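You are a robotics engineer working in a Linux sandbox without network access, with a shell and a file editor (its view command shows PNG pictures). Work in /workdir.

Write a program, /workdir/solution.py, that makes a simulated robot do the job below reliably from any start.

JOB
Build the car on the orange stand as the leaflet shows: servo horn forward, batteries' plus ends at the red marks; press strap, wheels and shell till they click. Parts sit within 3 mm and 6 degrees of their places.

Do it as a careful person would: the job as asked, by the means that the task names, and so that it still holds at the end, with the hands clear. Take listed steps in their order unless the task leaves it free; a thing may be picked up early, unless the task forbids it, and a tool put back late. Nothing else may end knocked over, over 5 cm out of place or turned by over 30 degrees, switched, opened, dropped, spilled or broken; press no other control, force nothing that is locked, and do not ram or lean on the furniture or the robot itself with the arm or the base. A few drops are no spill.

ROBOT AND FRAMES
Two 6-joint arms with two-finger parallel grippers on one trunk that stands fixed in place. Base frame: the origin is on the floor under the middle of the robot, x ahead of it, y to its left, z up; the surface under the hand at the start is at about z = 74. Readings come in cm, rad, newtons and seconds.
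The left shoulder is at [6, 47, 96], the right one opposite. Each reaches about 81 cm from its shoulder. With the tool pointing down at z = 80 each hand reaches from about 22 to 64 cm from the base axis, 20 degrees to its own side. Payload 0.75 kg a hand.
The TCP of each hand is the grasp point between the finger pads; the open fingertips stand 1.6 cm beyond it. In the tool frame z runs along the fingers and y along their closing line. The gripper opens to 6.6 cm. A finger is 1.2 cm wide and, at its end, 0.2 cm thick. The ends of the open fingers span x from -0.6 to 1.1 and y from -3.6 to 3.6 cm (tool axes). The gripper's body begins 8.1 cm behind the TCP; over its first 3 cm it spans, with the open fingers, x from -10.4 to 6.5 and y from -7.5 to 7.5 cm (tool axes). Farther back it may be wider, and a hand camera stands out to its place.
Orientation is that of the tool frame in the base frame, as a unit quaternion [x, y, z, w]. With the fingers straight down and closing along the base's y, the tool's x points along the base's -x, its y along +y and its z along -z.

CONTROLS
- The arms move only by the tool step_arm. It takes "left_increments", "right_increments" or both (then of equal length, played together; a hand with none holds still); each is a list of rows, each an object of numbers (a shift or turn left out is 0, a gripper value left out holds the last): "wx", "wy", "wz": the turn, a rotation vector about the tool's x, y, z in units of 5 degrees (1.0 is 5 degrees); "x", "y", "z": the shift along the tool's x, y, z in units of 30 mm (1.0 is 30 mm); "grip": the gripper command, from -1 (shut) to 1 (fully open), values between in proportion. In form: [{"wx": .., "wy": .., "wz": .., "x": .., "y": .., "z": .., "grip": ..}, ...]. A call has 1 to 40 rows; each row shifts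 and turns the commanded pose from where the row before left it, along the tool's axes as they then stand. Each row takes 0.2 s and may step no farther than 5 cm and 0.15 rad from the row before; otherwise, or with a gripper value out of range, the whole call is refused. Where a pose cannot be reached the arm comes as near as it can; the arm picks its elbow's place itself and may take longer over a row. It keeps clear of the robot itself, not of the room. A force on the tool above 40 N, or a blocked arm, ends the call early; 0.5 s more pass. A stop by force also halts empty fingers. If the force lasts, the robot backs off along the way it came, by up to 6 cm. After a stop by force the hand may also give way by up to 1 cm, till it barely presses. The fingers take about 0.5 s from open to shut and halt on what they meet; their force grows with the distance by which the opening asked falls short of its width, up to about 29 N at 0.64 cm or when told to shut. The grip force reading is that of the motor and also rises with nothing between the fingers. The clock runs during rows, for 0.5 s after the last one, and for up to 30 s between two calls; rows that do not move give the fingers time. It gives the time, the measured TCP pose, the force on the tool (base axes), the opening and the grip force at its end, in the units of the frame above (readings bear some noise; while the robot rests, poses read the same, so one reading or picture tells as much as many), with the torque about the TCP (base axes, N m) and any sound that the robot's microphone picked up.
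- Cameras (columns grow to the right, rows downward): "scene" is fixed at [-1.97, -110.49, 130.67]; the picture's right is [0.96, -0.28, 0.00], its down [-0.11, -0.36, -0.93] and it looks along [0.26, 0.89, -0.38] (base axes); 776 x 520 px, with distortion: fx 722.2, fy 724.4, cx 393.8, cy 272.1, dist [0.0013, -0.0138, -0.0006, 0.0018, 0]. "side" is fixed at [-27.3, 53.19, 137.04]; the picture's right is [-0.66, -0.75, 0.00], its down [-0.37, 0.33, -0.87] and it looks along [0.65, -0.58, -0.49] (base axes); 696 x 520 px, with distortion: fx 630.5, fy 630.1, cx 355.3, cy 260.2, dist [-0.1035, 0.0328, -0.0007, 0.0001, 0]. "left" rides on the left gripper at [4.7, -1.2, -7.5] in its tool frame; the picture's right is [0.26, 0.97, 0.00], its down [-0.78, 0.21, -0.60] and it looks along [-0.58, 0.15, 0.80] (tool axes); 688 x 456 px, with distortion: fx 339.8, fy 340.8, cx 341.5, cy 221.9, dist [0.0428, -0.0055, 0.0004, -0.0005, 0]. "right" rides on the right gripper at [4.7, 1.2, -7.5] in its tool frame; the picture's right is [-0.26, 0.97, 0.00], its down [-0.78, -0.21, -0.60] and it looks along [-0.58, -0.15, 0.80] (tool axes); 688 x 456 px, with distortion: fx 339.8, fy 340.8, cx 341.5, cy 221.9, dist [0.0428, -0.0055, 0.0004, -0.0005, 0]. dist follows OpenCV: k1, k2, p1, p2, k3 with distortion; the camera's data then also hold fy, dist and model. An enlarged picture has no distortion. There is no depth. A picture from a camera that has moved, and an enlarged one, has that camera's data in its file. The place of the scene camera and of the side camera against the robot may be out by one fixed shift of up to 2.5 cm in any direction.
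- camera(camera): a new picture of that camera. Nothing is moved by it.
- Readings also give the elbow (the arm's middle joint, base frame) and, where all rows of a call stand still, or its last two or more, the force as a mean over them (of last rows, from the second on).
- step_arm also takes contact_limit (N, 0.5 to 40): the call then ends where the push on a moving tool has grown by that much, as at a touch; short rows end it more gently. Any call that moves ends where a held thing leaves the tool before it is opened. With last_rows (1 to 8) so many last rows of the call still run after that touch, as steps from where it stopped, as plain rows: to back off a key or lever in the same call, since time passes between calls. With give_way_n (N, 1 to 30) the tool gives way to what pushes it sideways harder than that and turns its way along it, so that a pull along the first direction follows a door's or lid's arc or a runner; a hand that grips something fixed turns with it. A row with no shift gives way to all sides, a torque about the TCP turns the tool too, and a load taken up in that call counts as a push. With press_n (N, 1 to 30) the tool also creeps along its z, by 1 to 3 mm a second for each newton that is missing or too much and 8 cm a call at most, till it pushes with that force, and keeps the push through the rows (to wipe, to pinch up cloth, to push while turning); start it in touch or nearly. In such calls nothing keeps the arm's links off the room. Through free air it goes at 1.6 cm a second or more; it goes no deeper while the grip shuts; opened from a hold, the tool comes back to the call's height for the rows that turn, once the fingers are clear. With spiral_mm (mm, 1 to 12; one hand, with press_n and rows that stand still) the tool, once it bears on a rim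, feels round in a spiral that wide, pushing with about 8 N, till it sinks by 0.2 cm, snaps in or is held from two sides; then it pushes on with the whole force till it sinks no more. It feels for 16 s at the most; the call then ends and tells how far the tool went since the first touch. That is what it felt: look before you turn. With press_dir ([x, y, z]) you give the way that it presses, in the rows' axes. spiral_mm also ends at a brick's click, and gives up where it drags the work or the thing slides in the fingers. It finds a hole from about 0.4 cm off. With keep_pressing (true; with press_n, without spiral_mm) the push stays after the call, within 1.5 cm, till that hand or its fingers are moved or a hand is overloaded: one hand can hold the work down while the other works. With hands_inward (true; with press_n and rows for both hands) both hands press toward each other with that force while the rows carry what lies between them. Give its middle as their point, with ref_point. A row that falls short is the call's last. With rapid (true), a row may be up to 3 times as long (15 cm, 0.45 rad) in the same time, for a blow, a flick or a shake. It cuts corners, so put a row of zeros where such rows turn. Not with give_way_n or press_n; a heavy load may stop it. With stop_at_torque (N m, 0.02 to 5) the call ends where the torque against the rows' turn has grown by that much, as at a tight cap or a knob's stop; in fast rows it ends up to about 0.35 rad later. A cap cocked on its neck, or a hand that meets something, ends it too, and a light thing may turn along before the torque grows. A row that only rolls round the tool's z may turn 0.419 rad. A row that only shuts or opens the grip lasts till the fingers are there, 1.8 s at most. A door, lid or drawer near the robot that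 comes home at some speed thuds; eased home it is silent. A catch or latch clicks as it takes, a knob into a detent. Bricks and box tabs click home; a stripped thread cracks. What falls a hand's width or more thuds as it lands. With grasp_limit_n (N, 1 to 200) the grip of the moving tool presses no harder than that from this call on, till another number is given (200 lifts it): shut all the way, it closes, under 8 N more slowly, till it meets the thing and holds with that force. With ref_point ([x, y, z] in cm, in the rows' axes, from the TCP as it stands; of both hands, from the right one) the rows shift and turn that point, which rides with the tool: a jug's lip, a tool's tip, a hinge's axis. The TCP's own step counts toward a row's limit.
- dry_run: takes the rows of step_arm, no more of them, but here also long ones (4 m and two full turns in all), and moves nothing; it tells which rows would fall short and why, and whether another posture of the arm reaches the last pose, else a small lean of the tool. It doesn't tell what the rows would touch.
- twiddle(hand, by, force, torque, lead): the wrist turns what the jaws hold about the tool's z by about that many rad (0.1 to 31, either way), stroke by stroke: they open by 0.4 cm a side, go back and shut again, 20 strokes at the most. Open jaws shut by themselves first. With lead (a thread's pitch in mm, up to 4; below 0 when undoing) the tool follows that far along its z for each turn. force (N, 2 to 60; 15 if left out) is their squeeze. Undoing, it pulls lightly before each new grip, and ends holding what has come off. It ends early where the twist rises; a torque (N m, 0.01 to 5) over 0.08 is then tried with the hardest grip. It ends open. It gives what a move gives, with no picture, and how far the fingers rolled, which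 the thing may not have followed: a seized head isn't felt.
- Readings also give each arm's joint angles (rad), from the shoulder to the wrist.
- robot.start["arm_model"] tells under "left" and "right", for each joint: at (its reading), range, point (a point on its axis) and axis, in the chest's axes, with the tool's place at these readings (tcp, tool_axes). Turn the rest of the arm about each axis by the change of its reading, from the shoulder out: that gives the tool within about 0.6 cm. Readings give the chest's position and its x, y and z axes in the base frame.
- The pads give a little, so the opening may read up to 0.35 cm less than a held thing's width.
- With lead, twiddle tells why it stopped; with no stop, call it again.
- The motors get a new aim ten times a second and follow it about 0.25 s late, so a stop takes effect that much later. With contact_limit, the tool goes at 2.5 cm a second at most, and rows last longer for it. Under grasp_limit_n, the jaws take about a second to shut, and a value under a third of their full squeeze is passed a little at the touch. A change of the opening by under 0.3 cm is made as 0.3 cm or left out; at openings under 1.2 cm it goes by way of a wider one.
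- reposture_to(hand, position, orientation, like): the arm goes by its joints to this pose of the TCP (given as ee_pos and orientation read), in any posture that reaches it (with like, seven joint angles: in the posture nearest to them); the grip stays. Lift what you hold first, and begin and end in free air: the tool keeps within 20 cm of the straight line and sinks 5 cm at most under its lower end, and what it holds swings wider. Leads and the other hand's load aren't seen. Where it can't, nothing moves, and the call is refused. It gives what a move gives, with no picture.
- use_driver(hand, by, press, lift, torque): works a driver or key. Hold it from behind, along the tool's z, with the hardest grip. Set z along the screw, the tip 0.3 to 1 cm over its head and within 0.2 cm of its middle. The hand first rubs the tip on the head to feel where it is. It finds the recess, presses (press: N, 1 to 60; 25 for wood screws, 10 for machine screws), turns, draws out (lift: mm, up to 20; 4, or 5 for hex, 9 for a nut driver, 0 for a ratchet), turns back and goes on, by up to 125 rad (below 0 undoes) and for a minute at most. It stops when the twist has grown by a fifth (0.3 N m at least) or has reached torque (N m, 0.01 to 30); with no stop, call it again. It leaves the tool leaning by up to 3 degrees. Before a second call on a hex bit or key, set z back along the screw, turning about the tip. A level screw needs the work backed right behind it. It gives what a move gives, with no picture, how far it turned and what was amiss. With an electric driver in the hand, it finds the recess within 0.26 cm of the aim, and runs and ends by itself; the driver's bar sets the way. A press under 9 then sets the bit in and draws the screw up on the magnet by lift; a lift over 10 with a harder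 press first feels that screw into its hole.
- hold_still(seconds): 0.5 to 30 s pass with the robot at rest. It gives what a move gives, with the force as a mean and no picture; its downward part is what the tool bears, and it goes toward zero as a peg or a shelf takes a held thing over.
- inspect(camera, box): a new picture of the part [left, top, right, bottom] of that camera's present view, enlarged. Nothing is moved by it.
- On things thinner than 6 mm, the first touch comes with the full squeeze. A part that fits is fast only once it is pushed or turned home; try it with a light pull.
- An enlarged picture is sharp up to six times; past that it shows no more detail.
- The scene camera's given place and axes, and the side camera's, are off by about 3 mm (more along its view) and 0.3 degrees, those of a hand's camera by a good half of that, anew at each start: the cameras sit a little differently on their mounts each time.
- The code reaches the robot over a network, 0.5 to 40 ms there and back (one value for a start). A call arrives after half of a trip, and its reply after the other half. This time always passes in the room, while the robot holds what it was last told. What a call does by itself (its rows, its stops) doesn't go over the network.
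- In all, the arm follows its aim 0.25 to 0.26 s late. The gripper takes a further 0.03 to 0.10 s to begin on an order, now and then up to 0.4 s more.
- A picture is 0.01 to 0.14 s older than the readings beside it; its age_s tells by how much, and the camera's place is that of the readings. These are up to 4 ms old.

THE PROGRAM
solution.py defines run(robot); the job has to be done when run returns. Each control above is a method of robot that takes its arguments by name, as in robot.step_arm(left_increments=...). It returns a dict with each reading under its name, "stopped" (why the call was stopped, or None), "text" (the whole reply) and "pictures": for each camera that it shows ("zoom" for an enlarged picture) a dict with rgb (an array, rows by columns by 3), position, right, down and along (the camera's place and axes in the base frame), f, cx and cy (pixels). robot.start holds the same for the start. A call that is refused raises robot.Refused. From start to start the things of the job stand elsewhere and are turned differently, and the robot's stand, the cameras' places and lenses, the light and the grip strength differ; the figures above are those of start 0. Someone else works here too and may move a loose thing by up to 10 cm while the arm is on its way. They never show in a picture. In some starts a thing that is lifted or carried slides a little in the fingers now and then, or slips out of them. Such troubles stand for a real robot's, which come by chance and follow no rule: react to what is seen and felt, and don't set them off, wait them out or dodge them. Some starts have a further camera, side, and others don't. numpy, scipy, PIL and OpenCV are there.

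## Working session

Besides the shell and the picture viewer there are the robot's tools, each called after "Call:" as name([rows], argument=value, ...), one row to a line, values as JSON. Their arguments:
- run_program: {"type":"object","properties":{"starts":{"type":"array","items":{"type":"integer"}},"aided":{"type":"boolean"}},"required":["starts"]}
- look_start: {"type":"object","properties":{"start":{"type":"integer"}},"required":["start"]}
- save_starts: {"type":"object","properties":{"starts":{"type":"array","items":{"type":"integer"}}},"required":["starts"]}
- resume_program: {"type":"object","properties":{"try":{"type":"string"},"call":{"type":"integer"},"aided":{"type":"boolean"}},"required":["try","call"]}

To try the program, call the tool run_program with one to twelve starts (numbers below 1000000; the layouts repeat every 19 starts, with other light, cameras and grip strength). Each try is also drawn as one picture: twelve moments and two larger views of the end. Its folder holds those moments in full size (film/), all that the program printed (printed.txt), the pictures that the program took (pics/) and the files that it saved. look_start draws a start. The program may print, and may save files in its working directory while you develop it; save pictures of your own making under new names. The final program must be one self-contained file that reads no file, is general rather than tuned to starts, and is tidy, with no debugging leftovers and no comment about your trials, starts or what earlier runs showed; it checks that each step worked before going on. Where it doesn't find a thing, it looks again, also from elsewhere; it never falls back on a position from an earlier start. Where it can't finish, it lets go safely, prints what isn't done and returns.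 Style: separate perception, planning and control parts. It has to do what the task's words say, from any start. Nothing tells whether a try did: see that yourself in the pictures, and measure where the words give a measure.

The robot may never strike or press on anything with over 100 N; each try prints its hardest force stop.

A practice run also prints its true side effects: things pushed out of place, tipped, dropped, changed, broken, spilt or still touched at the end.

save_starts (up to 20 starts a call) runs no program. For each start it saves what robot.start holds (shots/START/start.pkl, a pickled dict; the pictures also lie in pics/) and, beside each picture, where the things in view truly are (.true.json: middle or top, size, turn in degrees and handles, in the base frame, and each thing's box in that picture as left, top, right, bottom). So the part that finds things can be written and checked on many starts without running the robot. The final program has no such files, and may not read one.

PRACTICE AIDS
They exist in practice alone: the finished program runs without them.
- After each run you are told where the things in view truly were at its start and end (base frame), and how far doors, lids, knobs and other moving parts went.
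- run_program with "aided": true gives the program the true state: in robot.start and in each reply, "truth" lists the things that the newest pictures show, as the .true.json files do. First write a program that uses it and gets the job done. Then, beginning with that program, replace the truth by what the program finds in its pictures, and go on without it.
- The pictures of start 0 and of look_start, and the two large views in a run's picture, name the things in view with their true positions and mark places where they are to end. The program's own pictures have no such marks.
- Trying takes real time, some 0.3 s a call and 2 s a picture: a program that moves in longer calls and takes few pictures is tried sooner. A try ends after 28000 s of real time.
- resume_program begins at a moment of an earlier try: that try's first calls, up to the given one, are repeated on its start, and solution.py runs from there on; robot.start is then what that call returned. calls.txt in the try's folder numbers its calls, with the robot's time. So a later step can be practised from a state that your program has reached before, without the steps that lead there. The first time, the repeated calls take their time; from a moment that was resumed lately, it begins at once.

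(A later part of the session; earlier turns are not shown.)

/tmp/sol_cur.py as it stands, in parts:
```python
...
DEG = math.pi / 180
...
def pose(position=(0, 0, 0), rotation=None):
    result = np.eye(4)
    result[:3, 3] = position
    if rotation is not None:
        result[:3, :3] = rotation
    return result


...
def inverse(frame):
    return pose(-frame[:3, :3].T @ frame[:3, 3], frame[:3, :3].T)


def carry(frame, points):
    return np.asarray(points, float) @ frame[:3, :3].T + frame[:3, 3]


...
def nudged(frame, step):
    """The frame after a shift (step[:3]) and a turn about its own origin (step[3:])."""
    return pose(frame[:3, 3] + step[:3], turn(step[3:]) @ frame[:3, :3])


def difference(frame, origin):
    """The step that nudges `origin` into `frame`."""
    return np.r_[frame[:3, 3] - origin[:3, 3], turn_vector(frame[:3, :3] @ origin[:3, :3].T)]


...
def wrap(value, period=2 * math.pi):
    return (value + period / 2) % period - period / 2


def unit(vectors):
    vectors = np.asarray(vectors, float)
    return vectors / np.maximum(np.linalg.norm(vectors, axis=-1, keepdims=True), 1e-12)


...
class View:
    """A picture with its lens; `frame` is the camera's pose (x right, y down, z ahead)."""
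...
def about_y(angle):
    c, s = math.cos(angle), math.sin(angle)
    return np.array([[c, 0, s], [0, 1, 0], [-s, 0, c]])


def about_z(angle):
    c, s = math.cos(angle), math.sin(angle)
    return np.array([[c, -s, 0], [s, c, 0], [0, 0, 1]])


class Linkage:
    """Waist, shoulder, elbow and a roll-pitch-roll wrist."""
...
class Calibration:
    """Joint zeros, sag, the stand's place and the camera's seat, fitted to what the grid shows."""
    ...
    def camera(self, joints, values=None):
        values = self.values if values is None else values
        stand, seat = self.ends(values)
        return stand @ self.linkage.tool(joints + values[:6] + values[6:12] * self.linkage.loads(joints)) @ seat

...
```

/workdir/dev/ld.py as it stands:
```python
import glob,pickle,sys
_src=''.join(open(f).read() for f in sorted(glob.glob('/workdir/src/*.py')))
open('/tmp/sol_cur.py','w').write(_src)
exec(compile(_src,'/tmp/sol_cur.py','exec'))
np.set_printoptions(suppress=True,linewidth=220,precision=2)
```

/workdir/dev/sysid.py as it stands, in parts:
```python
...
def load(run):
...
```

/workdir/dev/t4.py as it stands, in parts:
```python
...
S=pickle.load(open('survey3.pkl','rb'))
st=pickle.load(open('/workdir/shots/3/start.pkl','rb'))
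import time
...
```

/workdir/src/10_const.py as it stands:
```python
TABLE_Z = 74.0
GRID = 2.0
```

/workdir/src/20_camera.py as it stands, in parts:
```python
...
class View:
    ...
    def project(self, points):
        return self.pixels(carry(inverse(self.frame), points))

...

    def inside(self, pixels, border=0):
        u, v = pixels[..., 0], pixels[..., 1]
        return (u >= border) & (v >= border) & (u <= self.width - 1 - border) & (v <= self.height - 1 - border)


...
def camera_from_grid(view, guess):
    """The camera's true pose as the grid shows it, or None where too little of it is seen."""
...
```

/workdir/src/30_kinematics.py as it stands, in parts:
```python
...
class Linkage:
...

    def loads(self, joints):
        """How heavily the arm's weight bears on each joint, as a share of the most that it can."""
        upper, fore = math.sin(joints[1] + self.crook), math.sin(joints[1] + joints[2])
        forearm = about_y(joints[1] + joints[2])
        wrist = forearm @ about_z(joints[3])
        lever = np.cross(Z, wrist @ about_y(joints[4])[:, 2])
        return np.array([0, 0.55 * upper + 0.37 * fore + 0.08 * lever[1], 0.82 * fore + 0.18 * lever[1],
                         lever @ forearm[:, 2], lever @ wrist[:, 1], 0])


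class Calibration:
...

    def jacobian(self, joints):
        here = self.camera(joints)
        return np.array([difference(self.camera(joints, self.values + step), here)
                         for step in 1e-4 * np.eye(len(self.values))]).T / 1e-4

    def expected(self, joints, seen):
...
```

```bash
cd /workdir; cat > src/50_arm.py <<'E'
# ======================================================================================
# Control: one arm
# ======================================================================================

class Interrupted(Exception):
    """A move ended early."""


class Friction:
    """Each joint rests within a band round its aim; the band's middle and width are learnt as it moves."""
    PRIOR = DEG * np.array([[0, 0, 0.13, 0], [0, 1.7, 0.5, 0.85], [0, 0.35, 0.15, 0.22],
                            [0, 0, 0.12, 0], [0, 0, 0.12, 0], [0, 0, 0.12, 0]])
    SPREADS = DEG * np.array([[0.02, 0.01, 0.1, 0.01], [0.3, 0.6, 0.2, 0.4], [0.15, 0.25, 0.1, 0.15],
                              [0.05, 0.1, 0.1, 0.05], [0.05, 0.1, 0.1, 0.05], [0.02, 0.01, 0.1, 0.01]])

    def __init__(self, linkage):
        self.linkage = linkage
        self.values = self.PRIOR.copy()
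        self.covariances = np.array([np.diag(s ** 2) for s in self.SPREADS])

    def terms(self, joints, drive):
        loads = self.linkage.loads(joints)
        return np.c_[np.ones(6), loads, -drive, -drive * np.abs(loads)]

    def aim(self, joints, drive):
        """The aim that leaves the joints here when they move with this sign (0 holds them)."""
        return joints - (self.terms(joints, drive) * self.values).sum(1)

    def learn(self, joints, aim, moved):
        drive = np.sign(moved)
        surprise = self.aim(joints, drive) - aim
        for joint, terms in enumerate(self.terms(joints, drive)):
            if abs(moved[joint]) > 0.3 * DEG and abs(surprise[joint]) < 1.5 * DEG:
                spread = self.covariances[joint] @ terms
                gain = spread / (terms @ spread + (0.2 * DEG) ** 2)
                self.values[joint] += gain * surprise[joint]
                self.covariances[joint] += np.diag(0.001 * self.SPREADS[joint] ** 2) - np.outer(gain, spread)


class Arm:
    def __init__(self, robot, side):
        start = robot.start
        self.robot, self.side = robot, side
        chest = pose(start["chest position"], Rotation.from_matrix(np.transpose(start["chest axes"])).as_matrix())
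        self.linkage = Linkage(start["arm_model"][side], chest)
        self.friction = Friction(self.linkage)
        self.read(start)
        self.aim = self.reading
        self.calibration = Calibration(self.linkage, inverse(self.reading) @ View(start["pictures"][side]).stated)

    def read(self, reply):
        self.reply = reply
        self.reading = pose(reply[self.side + "_ee_pos"], Rotation.from_quat(reply[self.side + "_orientation"]).as_matrix())
        self.joints = self.linkage.joints(self.reading)
        self.opening = reply[self.side + "_grip_width"]

    @property
    def tool(self):
        return self.calibration.tool(self.joints)

    def rows_to(self, aim, pace):
        """Rows that take the commanded pose to this aim, at `pace` cm a row at most."""
        target = self.linkage.tool(aim)
        step = difference(target, self.aim)
        count = max(1, math.ceil(max(np.linalg.norm(step[:3]) / pace, np.linalg.norm(step[3:]) / min(0.14, 0.1 * pace))))
        rows = []
        for _ in range(count):
            local = (step.reshape(2, 3) / count) @ self.aim[:3, :3]
            rows.append(dict(zip(("x", "y", "z", "wx", "wy", "wz"), np.r_[local[0] / 3, local[1] / (5 * DEG)].tolist())))
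            self.aim = nudged(self.aim, step / count)
        return rows

    def play(self, rows, **options):
        for first in range(0, len(rows), 40):
            self.read(self.robot.step_arm(**{self.side + "_increments": rows[first:first + 40]}, **options))
            if self.reply["stopped"]:
                raise Interrupted(self.reply["stopped"])

    def follow(self, path, pace=2.0):
        """Moves through a list of joint postures, leading each joint by its friction."""
        rows, last = [], self.joints
        for joints in path:
            moved = joints - last
            aim = self.friction.aim(joints, np.clip(moved / (0.1 * DEG), -1, 1))
            rows += self.rows_to(aim, pace)
            last = joints
        self.play(rows)
        return aim, moved

    def hold(self):
        self.play(self.rows_to(self.friction.aim(self.joints, np.zeros(6)), 3.0))


E
cat > dev/x1.py <<'E'
from ld import *
import time
def down(x,y,z,yaw=0,lean=0): return pose((x,y,z),about_z(yaw*DEG)@about_y(math.pi-lean*DEG))
def run(robot):
    A=Arm(robot,'right');L=A.linkage;log=[]
    rng=np.random.default_rng(0)
    def rec(tag,aim,goal): log.append((tag,A.reply['t'],aim.copy(),A.joints.copy(),goal.copy(),A.reply['right_force'],A.reply['right_wrist_torque']))
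    def move(goal):
        q0=A.joints;n=int(np.ceil(np.abs(goal-q0).max()/0.08))
        aim,m=A.follow([q0+(goal-q0)*(i+1)/n for i in range(n)])
        rec('move',aim,goal);A.friction.learn(A.joints,aim,m)
    t0=time.time();calls=0
    for k,(x,y,lean) in enumerate([(32,-30,0),(36,-15,0),(42,-8,0),(47,-8,10)]*3):
        z=88
        move(L.joints(down(x,y,z+4,0,lean)))
        T=down(x,y,z,0,lean);goal=L.joints(T);move(goal)
        out=[]
        e0=[0.05,0.12,0.25][k//4]*DEG
        for i in range(12):
            d=difference(A.reading,T);out.append('%.1f,%.1f,%.1f'%tuple(d[:3]*10))
            err=goal-A.joints
            aim=A.friction.aim(goal,np.clip(err/e0,-1,1))
            A.play(A.rows_to(aim,3.0)+[{'x':0.}]*3);rec('it',aim,goal);calls+=1
        print(k,' | '.join(out),d[3:]/DEG)
    print(A.friction.values/DEG,(time.time()-t0)/calls)
    pickle.dump(log,open('log.pkl','wb'))
E
cat > solution.py <<'E'
import sys; sys.path.insert(0,'/workdir/dev')
from x1 import run
E
```

```text
(no output)
```

Call:
run_program(starts=[3], aided=true)

```text
start 3: the program ran to its end; ended at 237 s after 168 calls; force stops 0; side effects: none; picture: runs/009_start3/film.png
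truly, at the start (base frame, cm): club motor middle [42.9, 0.6, 74.8], turned -5.0 degrees; steering servo middle [33.8, 1.3, 74.9], turned -98.0 degrees; race battery middle [43.5, -24.6, 74.9], turned 90.0 degrees; race battery middle [43.5, -28.8, 74.9], turned 90.0 degrees; race battery middle [43.5, -33.0, 74.9], turned 90.0 degrees; race battery middle [43.5, -37.2, 74.9], turned 90.0 degrees; motor strap middle [28.1, 18.6, 74.6], turned 37.0 degrees; race wheel middle [29.5, -24.7, 75.6], turned 0.0 degrees; race wheel middle [29.5, -29.3, 75.6], turned 0.0 degrees; race wheel middle [29.5, 9.3, 75.6], turned 180.0 degrees; race wheel middle [29.5, 4.7, 75.6], turned 180.0 degrees; blue body shell middle [47.8, 21.5, 75.9], turned -73.0 degrees; model car leaflet middle [55.8, -8.1, 88.3], turned -87.0 degrees
truly, at the end (base frame, cm): club motor middle [42.9, 0.6, 74.8], turned -5.0 degrees; steering servo middle [33.8, 1.3, 74.9], turned -98.0 degrees; race battery middle [43.5, -24.6, 74.9], turned 90.0 degrees; race battery middle [43.5, -28.8, 74.9], turned 90.0 degrees; race battery middle [43.5, -33.0, 74.9], turned 90.0 degrees; race battery middle [43.5, -37.2, 74.9], turned 90.0 degrees; motor strap middle [28.1, 18.6, 74.6], turned 37.0 degrees; race wheel middle [29.5, -24.7, 75.6], turned 0.0 degrees; race wheel middle [29.5, -29.3, 75.6], turned 0.0 degrees; race wheel middle [29.5, 9.3, 75.6], turned 180.0 degrees; race wheel middle [29.5, 4.7, 75.6], turned 180.0 degrees; blue body shell middle [47.8, 21.5, 75.9], turned -73.0 degrees; model car leaflet middle [55.8, -8.1, 88.3], turned -87.0 degrees
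6 | -0.2,1.3,0.4 | -0.3,1.2,0.1 | -1.0,0.8,0.2 [0.23 0.34 0.  ]
1 -0.3,1.1,1.8 | -0.2,1.0,0.8 | -0.3,0.5,0.2 | -0.5,-0.4,0.2 | -0.2,-0.7,0.4 | -0.5,-0.3,0.2 | -0.3,0.0,0.1 | -0.8,-0.1,-0.6 | 0.0,-0.5,-0.7 | -0.9,-0.3,-0.8 | -1.3,-1.0,-0.6 | -1.1,-0.8,-0.3 [-0.11  0.23 -0.  ]
2 -0.2,-0.7,-1.0 | -0.5,-1.1,0.5 | 0.1,0.1,2.1 | -0.6,-1.0,-2.8 | -1.3,-0.7,-0.8 | -1.2,-0.7,-0.2 | -0.5,-0.6,0.4 | -0.5,-0.1,0.4 | -0.1,-0.4,0.6 | -0.7,0.2,0.7 | 0.1,0.3,-2.8 | 0.4,0.4,-1.4 [-0.11  0.23 -0.11]
3 -1.1,-2.7,-0.6 | -0.3,-1.0,-2.5 | 0.4,-0.3,-0.2 | 0.4,-0.1,0.0 | -0.8,-0.6,0.0 | 0.3,0.5,0.0 | -0.6,0.4,0.2 | -0.6,0.8,-1.0 | 0.0,0.8,0.3 | -0.2,0.4,-0.1 | 0.0,0.0,0.3 | -0.4,1.0,1.4 [ 0.12  0.13 -0.1 ]
4 -1.4,1.1,0.5 | -0.7,1.4,0.1 | -0.7,1.3,0.2 | -0.6,0.6,0.1 | -0.8,0.5,0.0 | -0.7,0.5,0.1 | -0.6,0.6,0.2 | -0.4,0.5,0.3 | -0.1,0.7,0.3 | -0.5,1.0,0.3 | -0.4,1.1,0.2 | -0.3,1.1,0.2 [0.46 0.11 0.  ]
5 0.9,0.6,0.2 | -1.0,0.6,0.9 | -0.5,0.8,-0.1 | -1.0,-0.1,1.2 | 0.0,0.1,1.2 | -0.6,0.1,-0.6 | 0.2,1.2,1.9 | 0.0,0.6,1.2 | -0.3,0.5,0.5 | -0.4,0.4,0.4 | -0.5,0.3,0.2 | -0.5,0.3,0.2 [0.11 0.11 0.  ]
6 0.2,-0.3,1.3 | -1.3,-0.6,-0.9 | -0.5,-0.2,1.8 | -1.1,-0.5,-0.7 | -1.1,-0.4,-0.3 | 0.1,0.8,1.4 | -0.7,-0.5,-0.5 | -1.1,0.5,1.1 | -0.3,0.7,0.6 | 0.2,0.4,0.8 | 0.4,0.2,0.7 | 0.5,0.1,1.0 [0. 0. 0.]
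7 -1.0,-1.0,-0.2 | 0.8,0.7,2.0 | -1.3,-0.9,-1.5 | 0.7,1.5,3.0 | -0.4,-0.4,-0.2 | 0.0,0.7,2.2 | 0.0,0.6,2.3 | -0.5,0.2,0.7 | -0.5,0.2,0.5 | -0.2,0.9,1.4 | -0.4,-0.2,-0.9 | -0.8,0.8,-1.3 [0.11 0.24 0.01]
8 -1.7,-0.1,-1.2 | -1.8,-0.2,-1.5 | -1.7,-0.1,-0.7 | -1.3,-0.1,-0.6 | -1.2,0.0,-0.5 | -0.9,0.0,-0.2 | -0.9,0.1,-0.1 | -0.8,0.2,-0.1 | -0.7,0.2,0.0 | -0.6,0.2,0.0 | -0.6,0.2,0.1 | -0.6,0.2,0.1 [0.34 0.23 0.  ]
9 -2.6,-0.7,1.1 | -1.7,-0.5,-0.7 | -0.4,0.7,1.4 | -1.0,0.1,-0.3 | -0.9,0.0,-0.4 | -0.8,0.1,-0.3 | -0.7,0.1,-0.3 | -0.5,0.4,0.0 | -0.5,0.4,0.1 | -0.5,0.3,0.1 | -0.5,0.3,0.1 | -0.4,0.2,0.2 [ 0.23  0.   -0.11]
10 -0.4,0.0,0.5 | 0.3,-0.5,1.3 | -0.2,-0.9,-0.2 | -0.2,-0.7,-0.1 | -0.1,-0.1,0.3 | 0.0,0.0,0.4 | -0.1,0.1,0.4 | -0.1,0.0,0.3 | -0.1,0.1,0.4 | -0.1,0.3,0.5 | -0.1,0.3,0.6 | -0.2,0.3,0.4 [ 0.11  0.   -0.11]
11 -0.2,0.4,1.2 | -0.6,-1.3,-1.9 | -0.5,-0.8,-0.7 | -0.4,-0.6,-0.5 | -0.4,-0.5,-0.2 | 0.6,0.4,1.4 | -0.5,-0.9,-0.5 | -0.4,-0.6,0.0 | 0.0,-0.2,0.0 | -0.1,-0.2,0.0 | 0.0,-0.1,0.0 | -0.5,0.3,-0.1 [ 0.35  0.24 -0.08]
[[-0.01  0.    0.17  0.  ]
 [-0.47  1.66  0.7   0.87]
 [-0.09  0.09  0.14  0.26]
 [ 0.11  0.03  0.15  0.01]
 [ 0.16  0.02  0.19  0.  ]
 [-0.03  0.    0.26  0.  ]] 0.39269591371218365
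```

```bash
cd /workdir/dev; cat > t5.py <<'E'
from ld import *
log=pickle.load(open('/workdir/runs/009_start3/log.pkl','rb'))
st=pickle.load(open('/workdir/shots/3/start.pkl','rb'))
L=Linkage(st['arm_model']['right'],pose(st['chest position']))
im=np.full((900,1500,3),255,np.uint8)
cols=[(255,0,0),(0,160,0),(0,0,255),(0,160,200)]
k=-1
for a,b in zip(log,log[1:]):
    if b[0]!='it':
        if a[0]=='it' or k<0:k+=1
        continue
    u=(b[2]-a[3])/DEG;d=(b[3]-a[3])/DEG
    for j in range(6):
        cx,cy=250+500*(j%3),225+450*(j//3);sx=[400,80,250,400,400,400][j];sy=[800,600,400,400,400,400][j]
        cv2.line(im,(cx-240,cy),(cx+240,cy),(0,0,0));cv2.line(im,(cx,cy-220),(cx,cy+220),(0,0,0))
        cv2.putText(im,'j%d x:+-%.2f y:+-%.2f'%(j,240/sx,220/sy),(cx-240,cy-200),0,0.5,(0,0,0))
        cv2.circle(im,(int(cx+u[j]*sx),int(cy-d[j]*sy)),3,cols[k%4],-1)
cv2.imwrite('s.png',im)
print(log[3][1]-log[2][1])
# force readings vs aim offsets
def jac(q):
    T=L.tool(q);return np.array([difference(L.tool(q+1e-5*e),T) for e in np.eye(6)]).T/1e-5
U=np.array([(l[2]-l[3])/DEG for l in log if l[0]=='it']);Tq=np.array([jac(l[3]).T@np.r_[np.array(l[5])/100,l[6]] for l in log if l[0]=='it'])
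for j in range(6):
    c=np.polyfit(U[:,j],Tq[:,j],1);print(j,c,np.std(Tq[:,j]-np.polyval(c,U[:,j])),np.std(U[:,j]))
E
python t5.py
```

```text
1.299999999999999
0 [-1.04  0.07] 0.33623445848100353 0.12738996146714254
1 [-0.02  0.21] 1.134830899562191 0.7663375665627968
2 [-3.67  0.02] 2.4345233267938937 0.3732063608563527
3 [-0.02  0.01] 0.12806558718168465 0.18632641195074745
4 [1.82 0.25] 1.7841926509105224 0.27822934208516115
5 [-0.02  0.01] 0.03092299700231965 0.27405298388488075
```

View /workdir/dev/s.png

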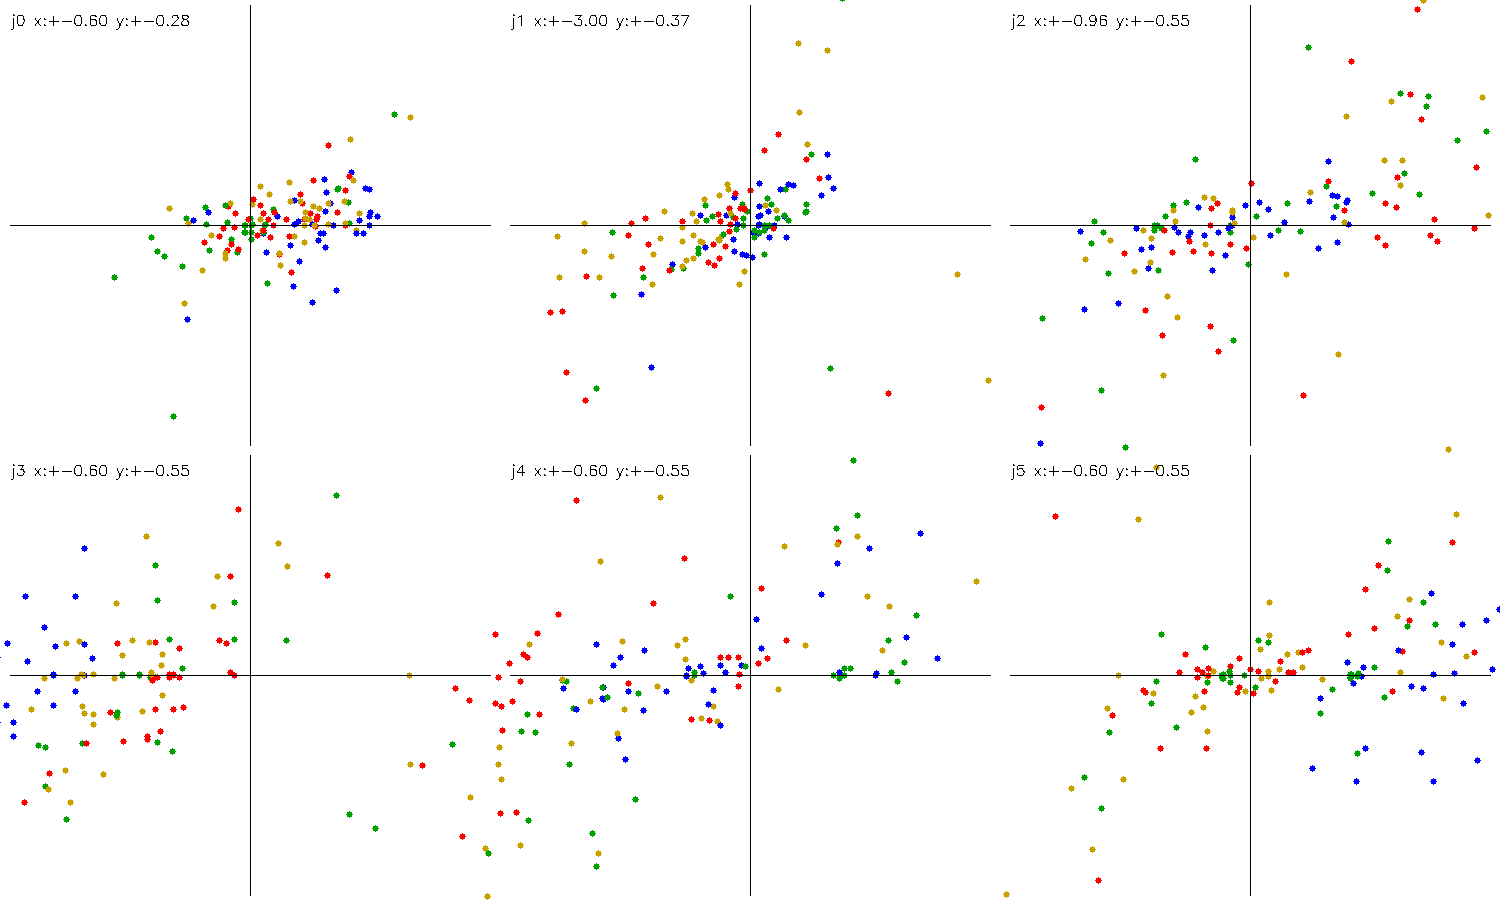

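```bash
cd /workdir; python - <<'E'
s=open('src/50_arm.py').read()
s+='''    def sync(self, joints):
        """Sets the aim outright, which is needed wherever the robot may have changed it."""
        self.aim = self.linkage.tool(self.friction.aim(joints, np.zeros(6)))
        self.read(self.robot.reposture_to(hand=self.side, position=self.aim[:3, 3].tolist(),
                                          orientation=Rotation.from_matrix(self.aim[:3, :3]).as_quat().tolist()))

    def nudge(self, miss, bias, rest=3):
        """One step of closed-loop creeping. Inside its friction band a joint creeps the faster, the nearer its edge."""
        weights = np.r_[[1 / 0.02] * 3, [1 / (0.6 * DEG)] * 3]
        jacobian = self.linkage.jacobian(self.joints) * weights[:, None]
        step = np.linalg.solve(jacobian.T @ jacobian + np.eye(6) / (0.4 * DEG) ** 2, jacobian.T @ (miss * weights))
        drive = np.sign(step) * np.interp(np.abs(step) / DEG, *self.law)
        aim = self.friction.aim(self.joints + step, np.clip(drive + bias, -1, 1))
        self.play(self.rows_to(aim, 3.0) + [{"x": 0.0}] * rest)
        bias += self.ki * drive


'''
open('src/50_arm.py','w').write(s)
s=open('src/30_kinematics.py').read()
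s=s.replace('''    def loads(self, joints):''','''    def jacobian(self, joints):
        here = self.tool(joints)
        return np.array([difference(self.tool(joints + step), here) for step in 1e-5 * np.eye(6)]).T / 1e-5

    def loads(self, joints):''')
open('src/30_kinematics.py','w').write(s)
E
cat > dev/x1.py <<'E'
from ld import *
import time
def down(x,y,z,yaw=0,lean=0): return pose((x,y,z),about_z(yaw*DEG)@about_y(math.pi-lean*DEG))
def run(robot):
    A=Arm(robot,'right');L=A.linkage
    A.sync(A.joints)
    def move(goal):
        q0=A.joints;n=int(np.ceil(np.abs(goal-q0).max()/0.08))
        aim,m=A.follow([q0+(goal-q0)*(i+1)/n for i in range(n)])
        A.friction.learn(A.joints,aim,m)
    for law,ki,rest in [(([0,.1,.3],[0,.65,1]),0.1,3),(([0,.06,.3],[0,.6,1]),0.1,3),(([0,.15,.3],[0,.65,1]),0.1,6),(([0,.1,.3],[0,.65,1]),0.0,0)]:
      A.law=law;A.ki=ki;print(law,ki,rest)
      for k,(x,y,lean) in enumerate([(32,-30,0),(36,-15,0),(42,-8,0),(47,-8,10)]):
        z=88
        move(L.joints(down(x,y,z+4,0,lean)))
        T=down(x,y,z,0,lean);goal=L.joints(T);move(goal)
        out=[];bias=np.zeros(6)
        for i in range(16):
            d=difference(T,A.reading);out.append('%.1f,%.1f'%(np.linalg.norm(d[:2])*10,-d[2]*10))
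            if i>=8: d[2]=-0.08
            A.nudge(d,bias,rest)
        print(k,' | '.join(out),d[3:]/DEG)
    print(A.friction.values/DEG)
E
```

```text
(no output)
```

Call:
run_program(starts=[3], aided=true)

```text
start 3: the program ran to its end; ended at 404 s after 289 calls; force stops 0; side effects: none; picture: runs/010_start3/film.png
truly, at the start (base frame, cm): club motor middle [42.9, 0.6, 74.8], turned -5.0 degrees; steering servo middle [33.8, 1.3, 74.9], turned -98.0 degrees; race battery middle [43.5, -24.6, 74.9], turned 90.0 degrees; race battery middle [43.5, -28.8, 74.9], turned 90.0 degrees; race battery middle [43.5, -33.0, 74.9], turned 90.0 degrees; race battery middle [43.5, -37.2, 74.9], turned 90.0 degrees; motor strap middle [28.1, 18.6, 74.6], turned 37.0 degrees; race wheel middle [29.5, -24.7, 75.6], turned 0.0 degrees; race wheel middle [29.5, -29.3, 75.6], turned 0.0 degrees; race wheel middle [29.5, 9.3, 75.6], turned 180.0 degrees; race wheel middle [29.5, 4.7, 75.6], turned 180.0 degrees; blue body shell middle [47.8, 21.5, 75.9], turned -73.0 degrees; model car leaflet middle [55.8, -8.1, 88.3], turned -87.0 degrees
truly, at the end (base frame, cm): club motor middle [42.9, 0.6, 74.8], turned -5.0 degrees; steering servo middle [33.8, 1.3, 74.9], turned -98.0 degrees; race battery middle [43.5, -24.6, 74.9], turned 90.0 degrees; race battery middle [43.5, -28.8, 74.9], turned 90.0 degrees; race battery middle [43.5, -33.0, 74.9], turned 90.0 degrees; race battery middle [43.5, -37.2, 74.9], turned 90.0 degrees; motor strap middle [28.1, 18.6, 74.6], turned 37.0 degrees; race wheel middle [29.5, -24.7, 75.6], turned 0.0 degrees; race wheel middle [29.5, -29.3, 75.6], turned 0.0 degrees; race wheel middle [29.5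, 9.3, 75.6], turned 180.0 degrees; race wheel middle [29.5, 4.7, 75.6], turned 180.0 degrees; blue body shell middle [47.8, 21.5, 75.9], turned -73.0 degrees; model car leaflet middle [55.8, -8.1, 88.3], turned -87.0 degrees
 0.4,-0.3 | 0.4,-0.3 | 0.4,-0.2 | 0.3,-0.2 | 0.2,-0.2 | 0.1,-0.2 | 0.8,-0.4 | 0.5,-0.7 | 0.4,-0.8 | 0.6,-1.2 | 0.4,-1.5 | 0.4,-1.7 | 0.4,-2.1 [-0.23  0.34 -0.11]
1 0.4,-0.8 | 0.8,-1.9 | 0.1,-1.2 | 0.4,-0.8 | 0.4,-0.5 | 0.3,-0.3 | 0.2,-0.1 | 0.1,-0.2 | 0.0,-0.0 | 0.8,-0.1 | 0.8,-0.8 | 0.4,-0.8 | 0.2,-0.8 | 0.3,-0.9 | 0.3,-1.1 | 0.2,-1.3 [-0.23  0.23  0.23]
2 1.1,-0.5 | 0.9,-0.3 | 1.0,-1.6 | 1.1,-1.1 | 0.5,-0.6 | 0.4,-0.3 | 0.8,-1.6 | 0.7,-1.0 | 0.4,-0.5 | 1.0,-0.3 | 0.3,-1.9 | 0.6,-1.5 | 0.9,-0.2 | 0.4,-1.5 | 1.7,1.6 | 0.7,1.6 [-0.11  0.11  0.23]
3 2.4,0.1 | 1.0,1.7 | 0.8,-0.0 | 0.5,0.7 | 0.5,0.6 | 0.5,-1.0 | 1.1,2.0 | 0.6,-1.8 | 0.6,-1.3 | 0.9,-1.8 | 0.8,-5.1 | 1.6,-6.3 | 1.1,-6.7 | 0.6,-8.5 | 0.4,-9.3 | 0.6,-9.3 [ 0.   -0.02  0.  ]
([0, 0.15, 0.3], [0, 0.65, 1]) 0.1 6
0 1.2,0.5 | 1.0,-0.0 | 0.7,-0.2 | 0.5,-0.1 | 0.3,-0.0 | 0.2,0.2 | 0.6,0.2 | 0.9,-0.2 | 0.8,-0.2 | 0.8,-0.6 | 0.6,-0.9 | 0.7,-1.2 | 0.4,-2.4 | 0.5,-2.8 | 0.4,-3.5 | 0.2,-4.6 [-0.    0.23  0.34]
1 0.9,0.6 | 1.1,0.4 | 1.0,0.5 | 0.9,0.6 | 0.9,0.7 | 0.7,0.5 | 0.5,0.6 | 0.3,0.5 | 0.2,0.4 | 0.4,0.2 | 0.0,-0.5 | 0.3,-0.8 | 0.2,-1.0 | 0.7,-0.9 | 0.6,-0.9 | 0.4,-1.2 [0.11 0.11 0.34]
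2 1.9,0.9 | 1.3,0.7 | 1.1,0.9 | 1.2,0.9 | 1.3,-0.7 | 0.7,-0.6 | 0.7,-0.4 | 1.5,-2.7 | 0.7,-1.4 | 1.3,1.1 | 0.7,1.3 | 0.5,1.8 | 0.3,1.9 | 0.3,1.9 | 0.2,1.8 | 0.2,1.8 [ 0.23 -0.23  0.23]
3 1.0,1.4 | 0.7,2.1 | 0.4,0.7 | 1.7,-2.2 | 0.1,-1.7 | 0.2,-1.3 | 0.3,-0.9 | 0.5,-0.7 | 0.1,-0.6 | 0.8,-1.4 | 0.7,-1.5 | 0.7,-1.6 | 0.7,-1.6 | 0.5,-1.5 | 0.5,-1.6 | 0.5,-1.7 [-0.24  0.21  0.09]
([0, 0.1, 0.3], [0, 0.65, 1]) 0.0 0
0 0.6,0.6 | 0.6,0.3 | 0.6,0.3 | 0.6,0.3 | 0.5,0.3 | 0.5,0.3 | 0.5,0.3 | 0.4,0.3 | 0.4,0.3 | 0.4,0.2 | 0.4,0.1 | 0.1,-0.5 | 0.5,-0.7 | 0.6,-0.7 | 0.6,-0.8 | 0.7,-0.9 [-0.34  0.34  0.23]
1 2.0,0.1 | 0.8,-0.3 | 0.3,-0.3 | 0.2,-0.3 | 0.3,-0.3 | 0.3,-0.2 | 0.3,-0.1 | 0.3,-0.3 | 1.0,-0.2 | 0.3,-0.5 | 0.6,-0.8 | 0.5,-0.9 | 0.4,-1.0 | 0.8,-1.1 | 0.4,-1.1 | 0.4,-1.1 [-0.11  0.34  0.34]
2 0.3,-0.2 | 0.6,-0.5 | 0.5,-0.2 | 0.4,-0.1 | 0.4,-0.0 | 0.7,-0.1 | 1.7,-2.2 | 0.6,-1.5 | 0.7,-0.8 | 0.5,-1.8 | 0.6,-2.0 | 0.3,-1.7 | 0.3,-1.7 | 0.2,-1.7 | 0.2,-1.8 | 0.1,-1.9 [-0.11  0.23  0.34]
3 1.0,-0.1 | 0.9,-0.3 | 1.5,3.2 | 2.6,-2.2 | 0.3,-1.1 | 0.6,-0.8 | 2.2,-2.3 | 0.5,-0.2 | 1.4,0.5 | 0.4,-0.6 | 0.5,-0.7 | 0.5,0.3 | 0.6,0.3 | 0.5,0.3 | 0.4,-0.3 | 0.3,-0.7 [-0.13  0.1   0.22]
[[ 0.    0.    0.09  0.  ]
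 [ 0.11  1.87  0.56  0.96]
 [-0.01  0.42  0.24  0.34]
 [ 0.03  0.01  0.2   0.  ]
 [ 0.01 -0.02  0.32 -0.01]
 [ 0.01  0.    0.03  0.  ]]
```

```bash
cd /workdir; cat runs/010_start3/printed.txt
```

```text
([0, 0.1, 0.3], [0, 0.65, 1]) 0.1 3
0 1.7,0.1 | 0.8,0.1 | 0.5,0.1 | 0.4,0.1 | 0.4,0.1 | 0.2,0.2 | 0.1,0.2 | 0.1,0.2 | 0.1,0.2 | 1.4,0.1 | 0.2,-0.8 | 0.8,-1.1 | 0.6,-1.3 | 0.3,-1.6 | 0.3,-2.2 | 0.6,-4.1 [ 0.11 -0.34  0.23]
1 1.0,1.7 | 0.6,0.9 | 0.1,0.6 | 0.8,-0.8 | 0.4,-1.0 | 0.5,-0.9 | 0.7,-0.7 | 0.7,-0.6 | 0.7,-0.5 | 0.8,-0.7 | 0.8,-1.7 | 0.6,-0.9 | 0.3,-2.1 | 0.3,-2.3 | 0.7,-2.7 | 0.4,-2.9 [-0.23  0.23  0.23]
2 3.4,-2.9 | 1.0,-3.6 | 1.5,-0.2 | 1.4,-1.8 | 0.6,0.3 | 1.1,-1.1 | 1.1,-0.9 | 2.8,-3.8 | 0.7,-1.2 | 2.6,-6.5 | 1.0,-6.7 | 1.9,-11.1 | 0.9,-10.9 | 3.3,-16.2 | 0.8,-15.0 | 0.8,-15.7 [-0.69  0.46  0.23]
3 2.9,0.8 | 0.7,-0.1 | 1.5,-0.2 | 0.9,0.1 | 0.6,-0.1 | 0.4,-0.5 | 1.0,-1.7 | 1.0,-1.0 | 0.6,0.1 | 0.6,0.9 | 0.6,0.8 | 0.5,0.5 | 0.4,-1.0 | 0.4,-1.3 | 0.4,-1.5 | 0.5,-1.7 [-0.45  0.44 -0.15]
([0, 0.06, 0.3], [0, 0.6, 1]) 0.1 3
0 1.4,-0.5 | 0.7,-0.7 | 0.3,-0.3 | 0.4,-0.3 | 0.4,-0.3 | 0.4,-0.2 | 0.3,-0.2 | 0.2,-0.2 | 0.1,-0.2 | 0.8,-0.4 | 0.5,-0.7 | 0.4,-0.8 | 0.6,-1.2 | 0.4,-1.5 | 0.4,-1.7 | 0.4,-2.1 [-0.23  0.34 -0.11]
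1 0.4,-0.8 | 0.8,-1.9 | 0.1,-1.2 | 0.4,-0.8 | 0.4,-0.5 | 0.3,-0.3 | 0.2,-0.1 | 0.1,-0.2 | 0.0,-0.0 | 0.8,-0.1 | 0.8,-0.8 | 0.4,-0.8 | 0.2,-0.8 | 0.3,-0.9 | 0.3,-1.1 | 0.2,-1.3 [-0.23  0.23  0.23]
2 1.1,-0.5 | 0.9,-0.3 | 1.0,-1.6 | 1.1,-1.1 | 0.5,-0.6 | 0.4,-0.3 | 0.8,-1.6 | 0.7,-1.0 | 0.4,-0.5 | 1.0,-0.3 | 0.3,-1.9 | 0.6,-1.5 | 0.9,-0.2 | 0.4,-1.5 | 1.7,1.6 | 0.7,1.6 [-0.11  0.11  0.23]
3 2.4,0.1 | 1.0,1.7 | 0.8,-0.0 | 0.5,0.7 | 0.5,0.6 | 0.5,-1.0 | 1.1,2.0 | 0.6,-1.8 | 0.6,-1.3 | 0.9,-1.8 | 0.8,-5.1 | 1.6,-6.3 | 1.1,-6.7 | 0.6,-8.5 | 0.4,-9.3 | 0.6,-9.3 [ 0.   -0.02  0.  ]
([0, 0.15, 0.3], [0, 0.65, 1]) 0.1 6
0 1.2,0.5 | 1.0,-0.0 | 0.7,-0.2 | 0.5,-0.1 | 0.3,-0.0 | 0.2,0.2 | 0.6,0.2 | 0.9,-0.2 | 0.8,-0.2 | 0.8,-0.6 | 0.6,-0.9 | 0.7,-1.2 | 0.4,-2.4 | 0.5,-2.8 | 0.4,-3.5 | 0.2,-4.6 [-0.    0.23  0.34]
1 0.9,0.6 | 1.1,0.4 | 1.0,0.5 | 0.9,0.6 | 0.9,0.7 | 0.7,0.5 | 0.5,0.6 | 0.3,0.5 | 0.2,0.4 | 0.4,0.2 | 0.0,-0.5 | 0.3,-0.8 | 0.2,-1.0 | 0.7,-0.9 | 0.6,-0.9 | 0.4,-1.2 [0.11 0.11 0.34]
2 1.9,0.9 | 1.3,0.7 | 1.1,0.9 | 1.2,0.9 | 1.3,-0.7 | 0.7,-0.6 | 0.7,-0.4 | 1.5,-2.7 | 0.7,-1.4 | 1.3,1.1 | 0.7,1.3 | 0.5,1.8 | 0.3,1.9 | 0.3,1.9 | 0.2,1.8 | 0.2,1.8 [ 0.23 -0.23  0.23]
3 1.0,1.4 | 0.7,2.1 | 0.4,0.7 | 1.7,-2.2 | 0.1,-1.7 | 0.2,-1.3 | 0.3,-0.9 | 0.5,-0.7 | 0.1,-0.6 | 0.8,-1.4 | 0.7,-1.5 | 0.7,-1.6 | 0.7,-1.6 | 0.5,-1.5 | 0.5,-1.6 | 0.5,-1.7 [-0.24  0.21  0.09]
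([0, 0.1, 0.3], [0, 0.65, 1]) 0.0 0
0 0.6,0.6 | 0.6,0.3 | 0.6,0.3 | 0.6,0.3 | 0.5,0.3 | 0.5,0.3 | 0.5,0.3 | 0.4,0.3 | 0.4,0.3 | 0.4,0.2 | 0.4,0.1 | 0.1,-0.5 | 0.5,-0.7 | 0.6,-0.7 | 0.6,-0.8 | 0.7,-0.9 [-0.34  0.34  0.23]
1 2.0,0.1 | 0.8,-0.3 | 0.3,-0.3 | 0.2,-0.3 | 0.3,-0.3 | 0.3,-0.2 | 0.3,-0.1 | 0.3,-0.3 | 1.0,-0.2 | 0.3,-0.5 | 0.6,-0.8 | 0.5,-0.9 | 0.4,-1.0 | 0.8,-1.1 | 0.4,-1.1 | 0.4,-1.1 [-0.11  0.34  0.34]
2 0.3,-0.2 | 0.6,-0.5 | 0.5,-0.2 | 0.4,-0.1 | 0.4,-0.0 | 0.7,-0.1 | 1.7,-2.2 | 0.6,-1.5 | 0.7,-0.8 | 0.5,-1.8 | 0.6,-2.0 | 0.3,-1.7 | 0.3,-1.7 | 0.2,-1.7 | 0.2,-1.8 | 0.1,-1.9 [-0.11  0.23  0.34]
3 1.0,-0.1 | 0.9,-0.3 | 1.5,3.2 | 2.6,-2.2 | 0.3,-1.1 | 0.6,-0.8 | 2.2,-2.3 | 0.5,-0.2 | 1.4,0.5 | 0.4,-0.6 | 0.5,-0.7 | 0.5,0.3 | 0.6,0.3 | 0.5,0.3 | 0.4,-0.3 | 0.3,-0.7 [-0.13  0.1   0.22]
[[ 0.    0.    0.09  0.  ]
 [ 0.11  1.87  0.56  0.96]
 [-0.01  0.42  0.24  0.34]
 [ 0.03  0.01  0.2   0.  ]
 [ 0.01 -0.02  0.32 -0.01]
 [ 0.01  0.    0.03  0.  ]]
```

```bash
cd /workdir; python - <<'E'
s=open('src/50_arm.py').read()
s=s.replace("np.interp(np.abs(step) / DEG, *self.law)","np.interp(np.abs(step) / DEG, (0, 0.12, 0.4), (0, 0.6, 1))").replace("self.ki * drive","0.08 * drive")
s+='''    def set_opening(self, width, **options):
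        self.play([{"grip": float(np.clip(2 * width / FULL_OPENING - 1, -1, 1))}], **options)

    def look(self, *spots):
        """The hand camera's picture, then an enlarged one of each set of world points."""
        self.read(self.robot.camera(camera=self.side))
        joints = self.joints
        views = [View(self.reply["pictures"][self.side], self.calibration.camera(joints))]
        for points in spots:
            reply = self.robot.inspect(camera=self.side, box=views[0].box_round(points))
            views.append(View(reply["pictures"]["zoom"]))
        seen = camera_from_grid(views[0], views[0].frame)
        if seen is not None:
            expected = self.calibration.expected(joints, seen)
            seen[:2, 3] = expected + wrap(seen[:2, 3] - expected, GRID)
            self.calibration.learn(joints, seen)
        for view in views:
            view.frame, view.gridded = self.calibration.camera(joints) if seen is None else seen, seen is not None
        return views


'''
open('src/50_arm.py','w').write(s)
s=open('src/20_camera.py').read()
s=s.replace('''    def inside(self, pixels, border=0):''','''    def box_round(self, points):
        """A box of the picture's shape round these points, a sixth of the picture or more."""
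        pixels, size = self.project(points), np.array([self.width, self.height])
        low, high = np.clip(pixels.min(0), 0, size), np.clip(pixels.max(0), 0, size)
        half = size * np.clip(((high - low + 12) / size).max(), 1 / 6, 0.9) / 2
        middle = np.clip((low + high) / 2, half, size - half)
        return [int(v) for v in np.r_[middle - half, middle + half]]

    def inside(self, pixels, border=0):''')
open('src/20_camera.py','w').write(s)
open('src/10_const.py','a').write('FULL_OPENING = 6.6\n')
E
cat > dev/xb.py <<'E'
from ld import *
import time
def down(x,y,z,yaw=0,lean=0): return pose((x,y,z),about_z(yaw*DEG)@about_y(math.pi-lean*DEG))
def move(A,T,step=0.08):
    goal=A.calibration.joints(T)
    q0=A.joints;n=int(np.ceil(np.abs(goal-q0).max()/step))
    aim,m=A.follow([q0+(goal-q0)*(i+1)/n for i in range(n)])
    A.friction.learn(A.joints,aim,m);A.hold()
def viewpose(A,target,R,dist,v=150,u=344):
    M=A.calibration.mount
    return pose(np.array(target)-R@(M[:3,3]+M[:3,:3]@unit([(u-341.5)/340,(v-222)/340,1])*dist),R)
def strip(v):
    v.maps={};return v.__dict__
def unstrip(d):
    v=View.__new__(View);v.__dict__.update(d);return v
E
cat > dev/x1.py <<'E'
from xb import *
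def run(robot):
    A=Arm(robot,'right');B=Arm(robot,'left');out=[]
    for a,s in ((A,-1),(B,1)):
        a.sync(a.joints)
        for T in [down(34,s*20,92,0,0),down(38,s*18,88,s*-70,15),down(38,s*22,88,s*60,10),down(40,s*20,90,s*-170,10),down(36,s*22,90,0,0)]:
            move(a,T);v=a.look()[0];print(a.side,v.gridded,v.grid_quality)
    tip=np.array([37,-1,83.])
    move(B,viewpose(B,tip+Z,down(0,0,0,-90,32)[:3,:3],21,v=130))
    for yaw,op in [(180,6.6),(135,6.6),(90,6.6),(90,4),(90,2),(90,1),(90,0),(45,3),(0,6.6)]:
        move(A,down(*tip+1.6*Z,yaw,0));A.set_opening(op);A.hold()
        T=A.tool
        va=A.look(carry(T,[(x,y,z) for x in(-1,1.5) for y in(-op/2-.5,op/2+.5) for z in(0,2)]),*[carry(T,[(x,s*y,z) for x in(-1,1.5) for y in(op/2,op/2+.5) for z in(0,2)]) for s in(-1,1)])
        vb=B.look(carry(T,[(x,y,z) for x in(-2,2) for y in(-op/2-1,op/2+1) for z in(-6,2)]),*[carry(T,[(x,s*y,z) for x in(-1,1.5) for y in(op/2,op/2+.5) for z in(-1,2)]) for s in(-1,1)])
        print(yaw,op,A.opening,va[0].gridded,vb[0].gridded)
        out.append(dict(op=A.opening,tool=A.tool,reading=A.reading,a=[strip(v) for v in va],b=[strip(v) for v in vb],mount=A.calibration.mount,vals=(A.calibration.values,B.calibration.values)))
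    pickle.dump(out,open('fingers.pkl','wb'))
E
```

```text
(no output)
```

Call:
run_program(starts=[3], aided=true)

```text
start 3: the program crashed; ended at 5 s after 4 calls; force stops 0; side effects: none; picture: runs/011_start3/film.png
truly, at the start (base frame, cm): club motor middle [42.9, 0.6, 74.8], turned -5.0 degrees; steering servo middle [33.8, 1.3, 74.9], turned -98.0 degrees; race battery middle [43.5, -24.6, 74.9], turned 90.0 degrees; race battery middle [43.5, -28.8, 74.9], turned 90.0 degrees; race battery middle [43.5, -33.0, 74.9], turned 90.0 degrees; race battery middle [43.5, -37.2, 74.9], turned 90.0 degrees; motor strap middle [28.1, 18.6, 74.6], turned 37.0 degrees; race wheel middle [29.5, -24.7, 75.6], turned 0.0 degrees; race wheel middle [29.5, -29.3, 75.6], turned 0.0 degrees; race wheel middle [29.5, 9.3, 75.6], turned 180.0 degrees; race wheel middle [29.5, 4.7, 75.6], turned 180.0 degrees; blue body shell middle [47.8, 21.5, 75.9], turned -73.0 degrees; model car leaflet middle [55.8, -8.1, 88.3], turned -87.0 degrees
truly, at the end (base frame, cm): club motor middle [42.9, 0.6, 74.8], turned -5.0 degrees; steering servo middle [33.8, 1.3, 74.9], turned -98.0 degrees; race battery middle [43.5, -24.6, 74.9], turned 90.0 degrees; race battery middle [43.5, -28.8, 74.9], turned 90.0 degrees; race battery middle [43.5, -33.0, 74.9], turned 90.0 degrees; race battery middle [43.5, -37.2, 74.9], turned 90.0 degrees; motor strap middle [28.1, 18.6, 74.6], turned 37.0 degrees; race wheel middle [29.5, -24.7, 75.6], turned 0.0 degrees; race wheel middle [29.5, -29.3, 75.6], turned 0.0 degrees; race wheel middle [29.5, 9.3, 75.6], turned 180.0 degrees; race wheel middle [29.5, 4.7, 75.6], turned 180.0 degrees; blue body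 shell middle [47.8, 21.5, 75.9], turned -73.0 degrees; model car leaflet middle [55.8, -8.1, 88.3], turned -87.0 degrees
Traceback (most recent call last):
  File "/workdir/dev/x1.py", line 7, in run
    move(a,T);v=a.look()[0];print(a.side,v.gridded,v.grid_quality)
                ~~~~~~^^
  File "/tmp/sol_cur.py", line 685, in look
    self.read(self.robot.camera(camera=self.side))
    ~~~~~~~~~^^^^^^^^^^^^^^^^^^^^^^^^^^^^^^^^^^^^^
  File "/tmp/sol_cur.py", line 622, in read
    self.reading = pose(reply[self.side + "_ee_pos"], Rotation.from_quat(reply[self.side + "_orientation"]).as_matrix())
                        ~~~~~^^^^^^^^^^^^^^^^^^^^^^^
KeyError: 'right_ee_pos'
```

```bash
cd /workdir; python - <<'E'
s=open('src/50_arm.py').read()
s=s.replace('''        self.read(self.robot.camera(camera=self.side))
        joints = self.joints
        views = [View(self.reply["pictures"][self.side], self.calibration.camera(joints))]
''','''        joints = self.joints
        views = [View(self.robot.camera(camera=self.side)["pictures"][self.side], self.calibration.camera(joints))]
''')
open('src/50_arm.py','w').write(s)
E
sed -i 's/^        vb=B.look/        B.read(A.reply);vb=B.look/; s/^        a.sync(a.joints)/        a.sync(a.joints)/' dev/x1.py
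```

```text
(no output)
```

Call:
run_program(starts=[3], aided=true)

```text
start 3: the program crashed; ended at 96 s after 49 calls; force stops 1, the hardest at 40 N; side effects: none; picture: runs/012_start3/film.png
truly, at the start (base frame, cm): club motor middle [42.9, 0.6, 74.8], turned -5.0 degrees; steering servo middle [33.8, 1.3, 74.9], turned -98.0 degrees; race battery middle [43.5, -24.6, 74.9], turned 90.0 degrees; race battery middle [43.5, -28.8, 74.9], turned 90.0 degrees; race battery middle [43.5, -33.0, 74.9], turned 90.0 degrees; race battery middle [43.5, -37.2, 74.9], turned 90.0 degrees; motor strap middle [28.1, 18.6, 74.6], turned 37.0 degrees; race wheel middle [29.5, -24.7, 75.6], turned 0.0 degrees; race wheel middle [29.5, -29.3, 75.6], turned 0.0 degrees; race wheel middle [29.5, 9.3, 75.6], turned 180.0 degrees; race wheel middle [29.5, 4.7, 75.6], turned 180.0 degrees; blue body shell middle [47.8, 21.5, 75.9], turned -73.0 degrees; model car leaflet middle [55.8, -8.1, 88.3], turned -87.0 degrees
truly, at the end (base frame, cm): club motor middle [42.9, 0.6, 74.8], turned -5.0 degrees; steering servo middle [33.8, 1.3, 74.9], turned -98.0 degrees; race battery middle [43.5, -24.6, 74.9], turned 90.0 degrees; race battery middle [43.5, -28.8, 74.9], turned 90.0 degrees; race battery middle [43.5, -33.0, 74.9], turned 90.0 degrees; race battery middle [43.5, -37.2, 74.9], turned 90.0 degrees; motor strap middle [28.1, 18.6, 74.6], turned 37.0 degrees; race wheel middle [29.5, -24.7, 75.6], turned 0.0 degrees; race wheel middle [29.5, -29.3, 75.6], turned 0.0 degrees; race wheel middle [29.5, 9.3, 75.6], turned 180.0 degrees; race wheel middle [29.5, 4.7, 75.6], turned 180.0 degrees; blue body shell middle [47.8, 21.5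, 75.9], turned -73.0 degrees; model car leaflet middle [55.8, -8.1, 88.3], turned -87.0 degrees
right True (5627, 7453, 0.020883538979153928)
right True (3036, 4795, 0.02433932757086995)
right True (4941, 6935, 0.018304303548606928)
right True (4011, 5907, 0.024840780956752805)
right True (5246, 6994, 0.019242764513993548)
left True (7345, 8443, 0.015611165594896892)
left True (4188, 5053, 0.019411939885709207)
left True (5337, 6191, 0.017115413719859453)
left True (5579, 6793, 0.023296185573436184)
left True (6523, 7525, 0.015445439060400287)
180 6.6 6.6 True True
Traceback (most recent call last):
  File "/workdir/dev/x1.py", line 11, in run
    move(A,down(*tip+1.6*Z,yaw,0));A.set_opening(op);A.hold()
    ~~~~^^^^^^^^^^^^^^^^^^^^^^^^^^
  File "/workdir/dev/xb.py", line 7, in move
    aim,m=A.follow([q0+(goal-q0)*(i+1)/n for i in range(n)])
          ~~~~~~~~^^^^^^^^^^^^^^^^^^^^^^^^^^^^^^^^^^^^^^^^^^
  File "/tmp/sol_cur.py", line 656, in follow
    self.play(rows)
    ~~~~~~~~~^^^^^^
  File "/tmp/sol_cur.py", line 646, in play
    raise Interrupted(self.reply["stopped"])
ld.Interrupted: stopped in row 7 (right hand): the force on the tool passed its limit at 40 N (the readings are from after the stop) (hand on the other arm); the commanded pose is now the measured one
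```

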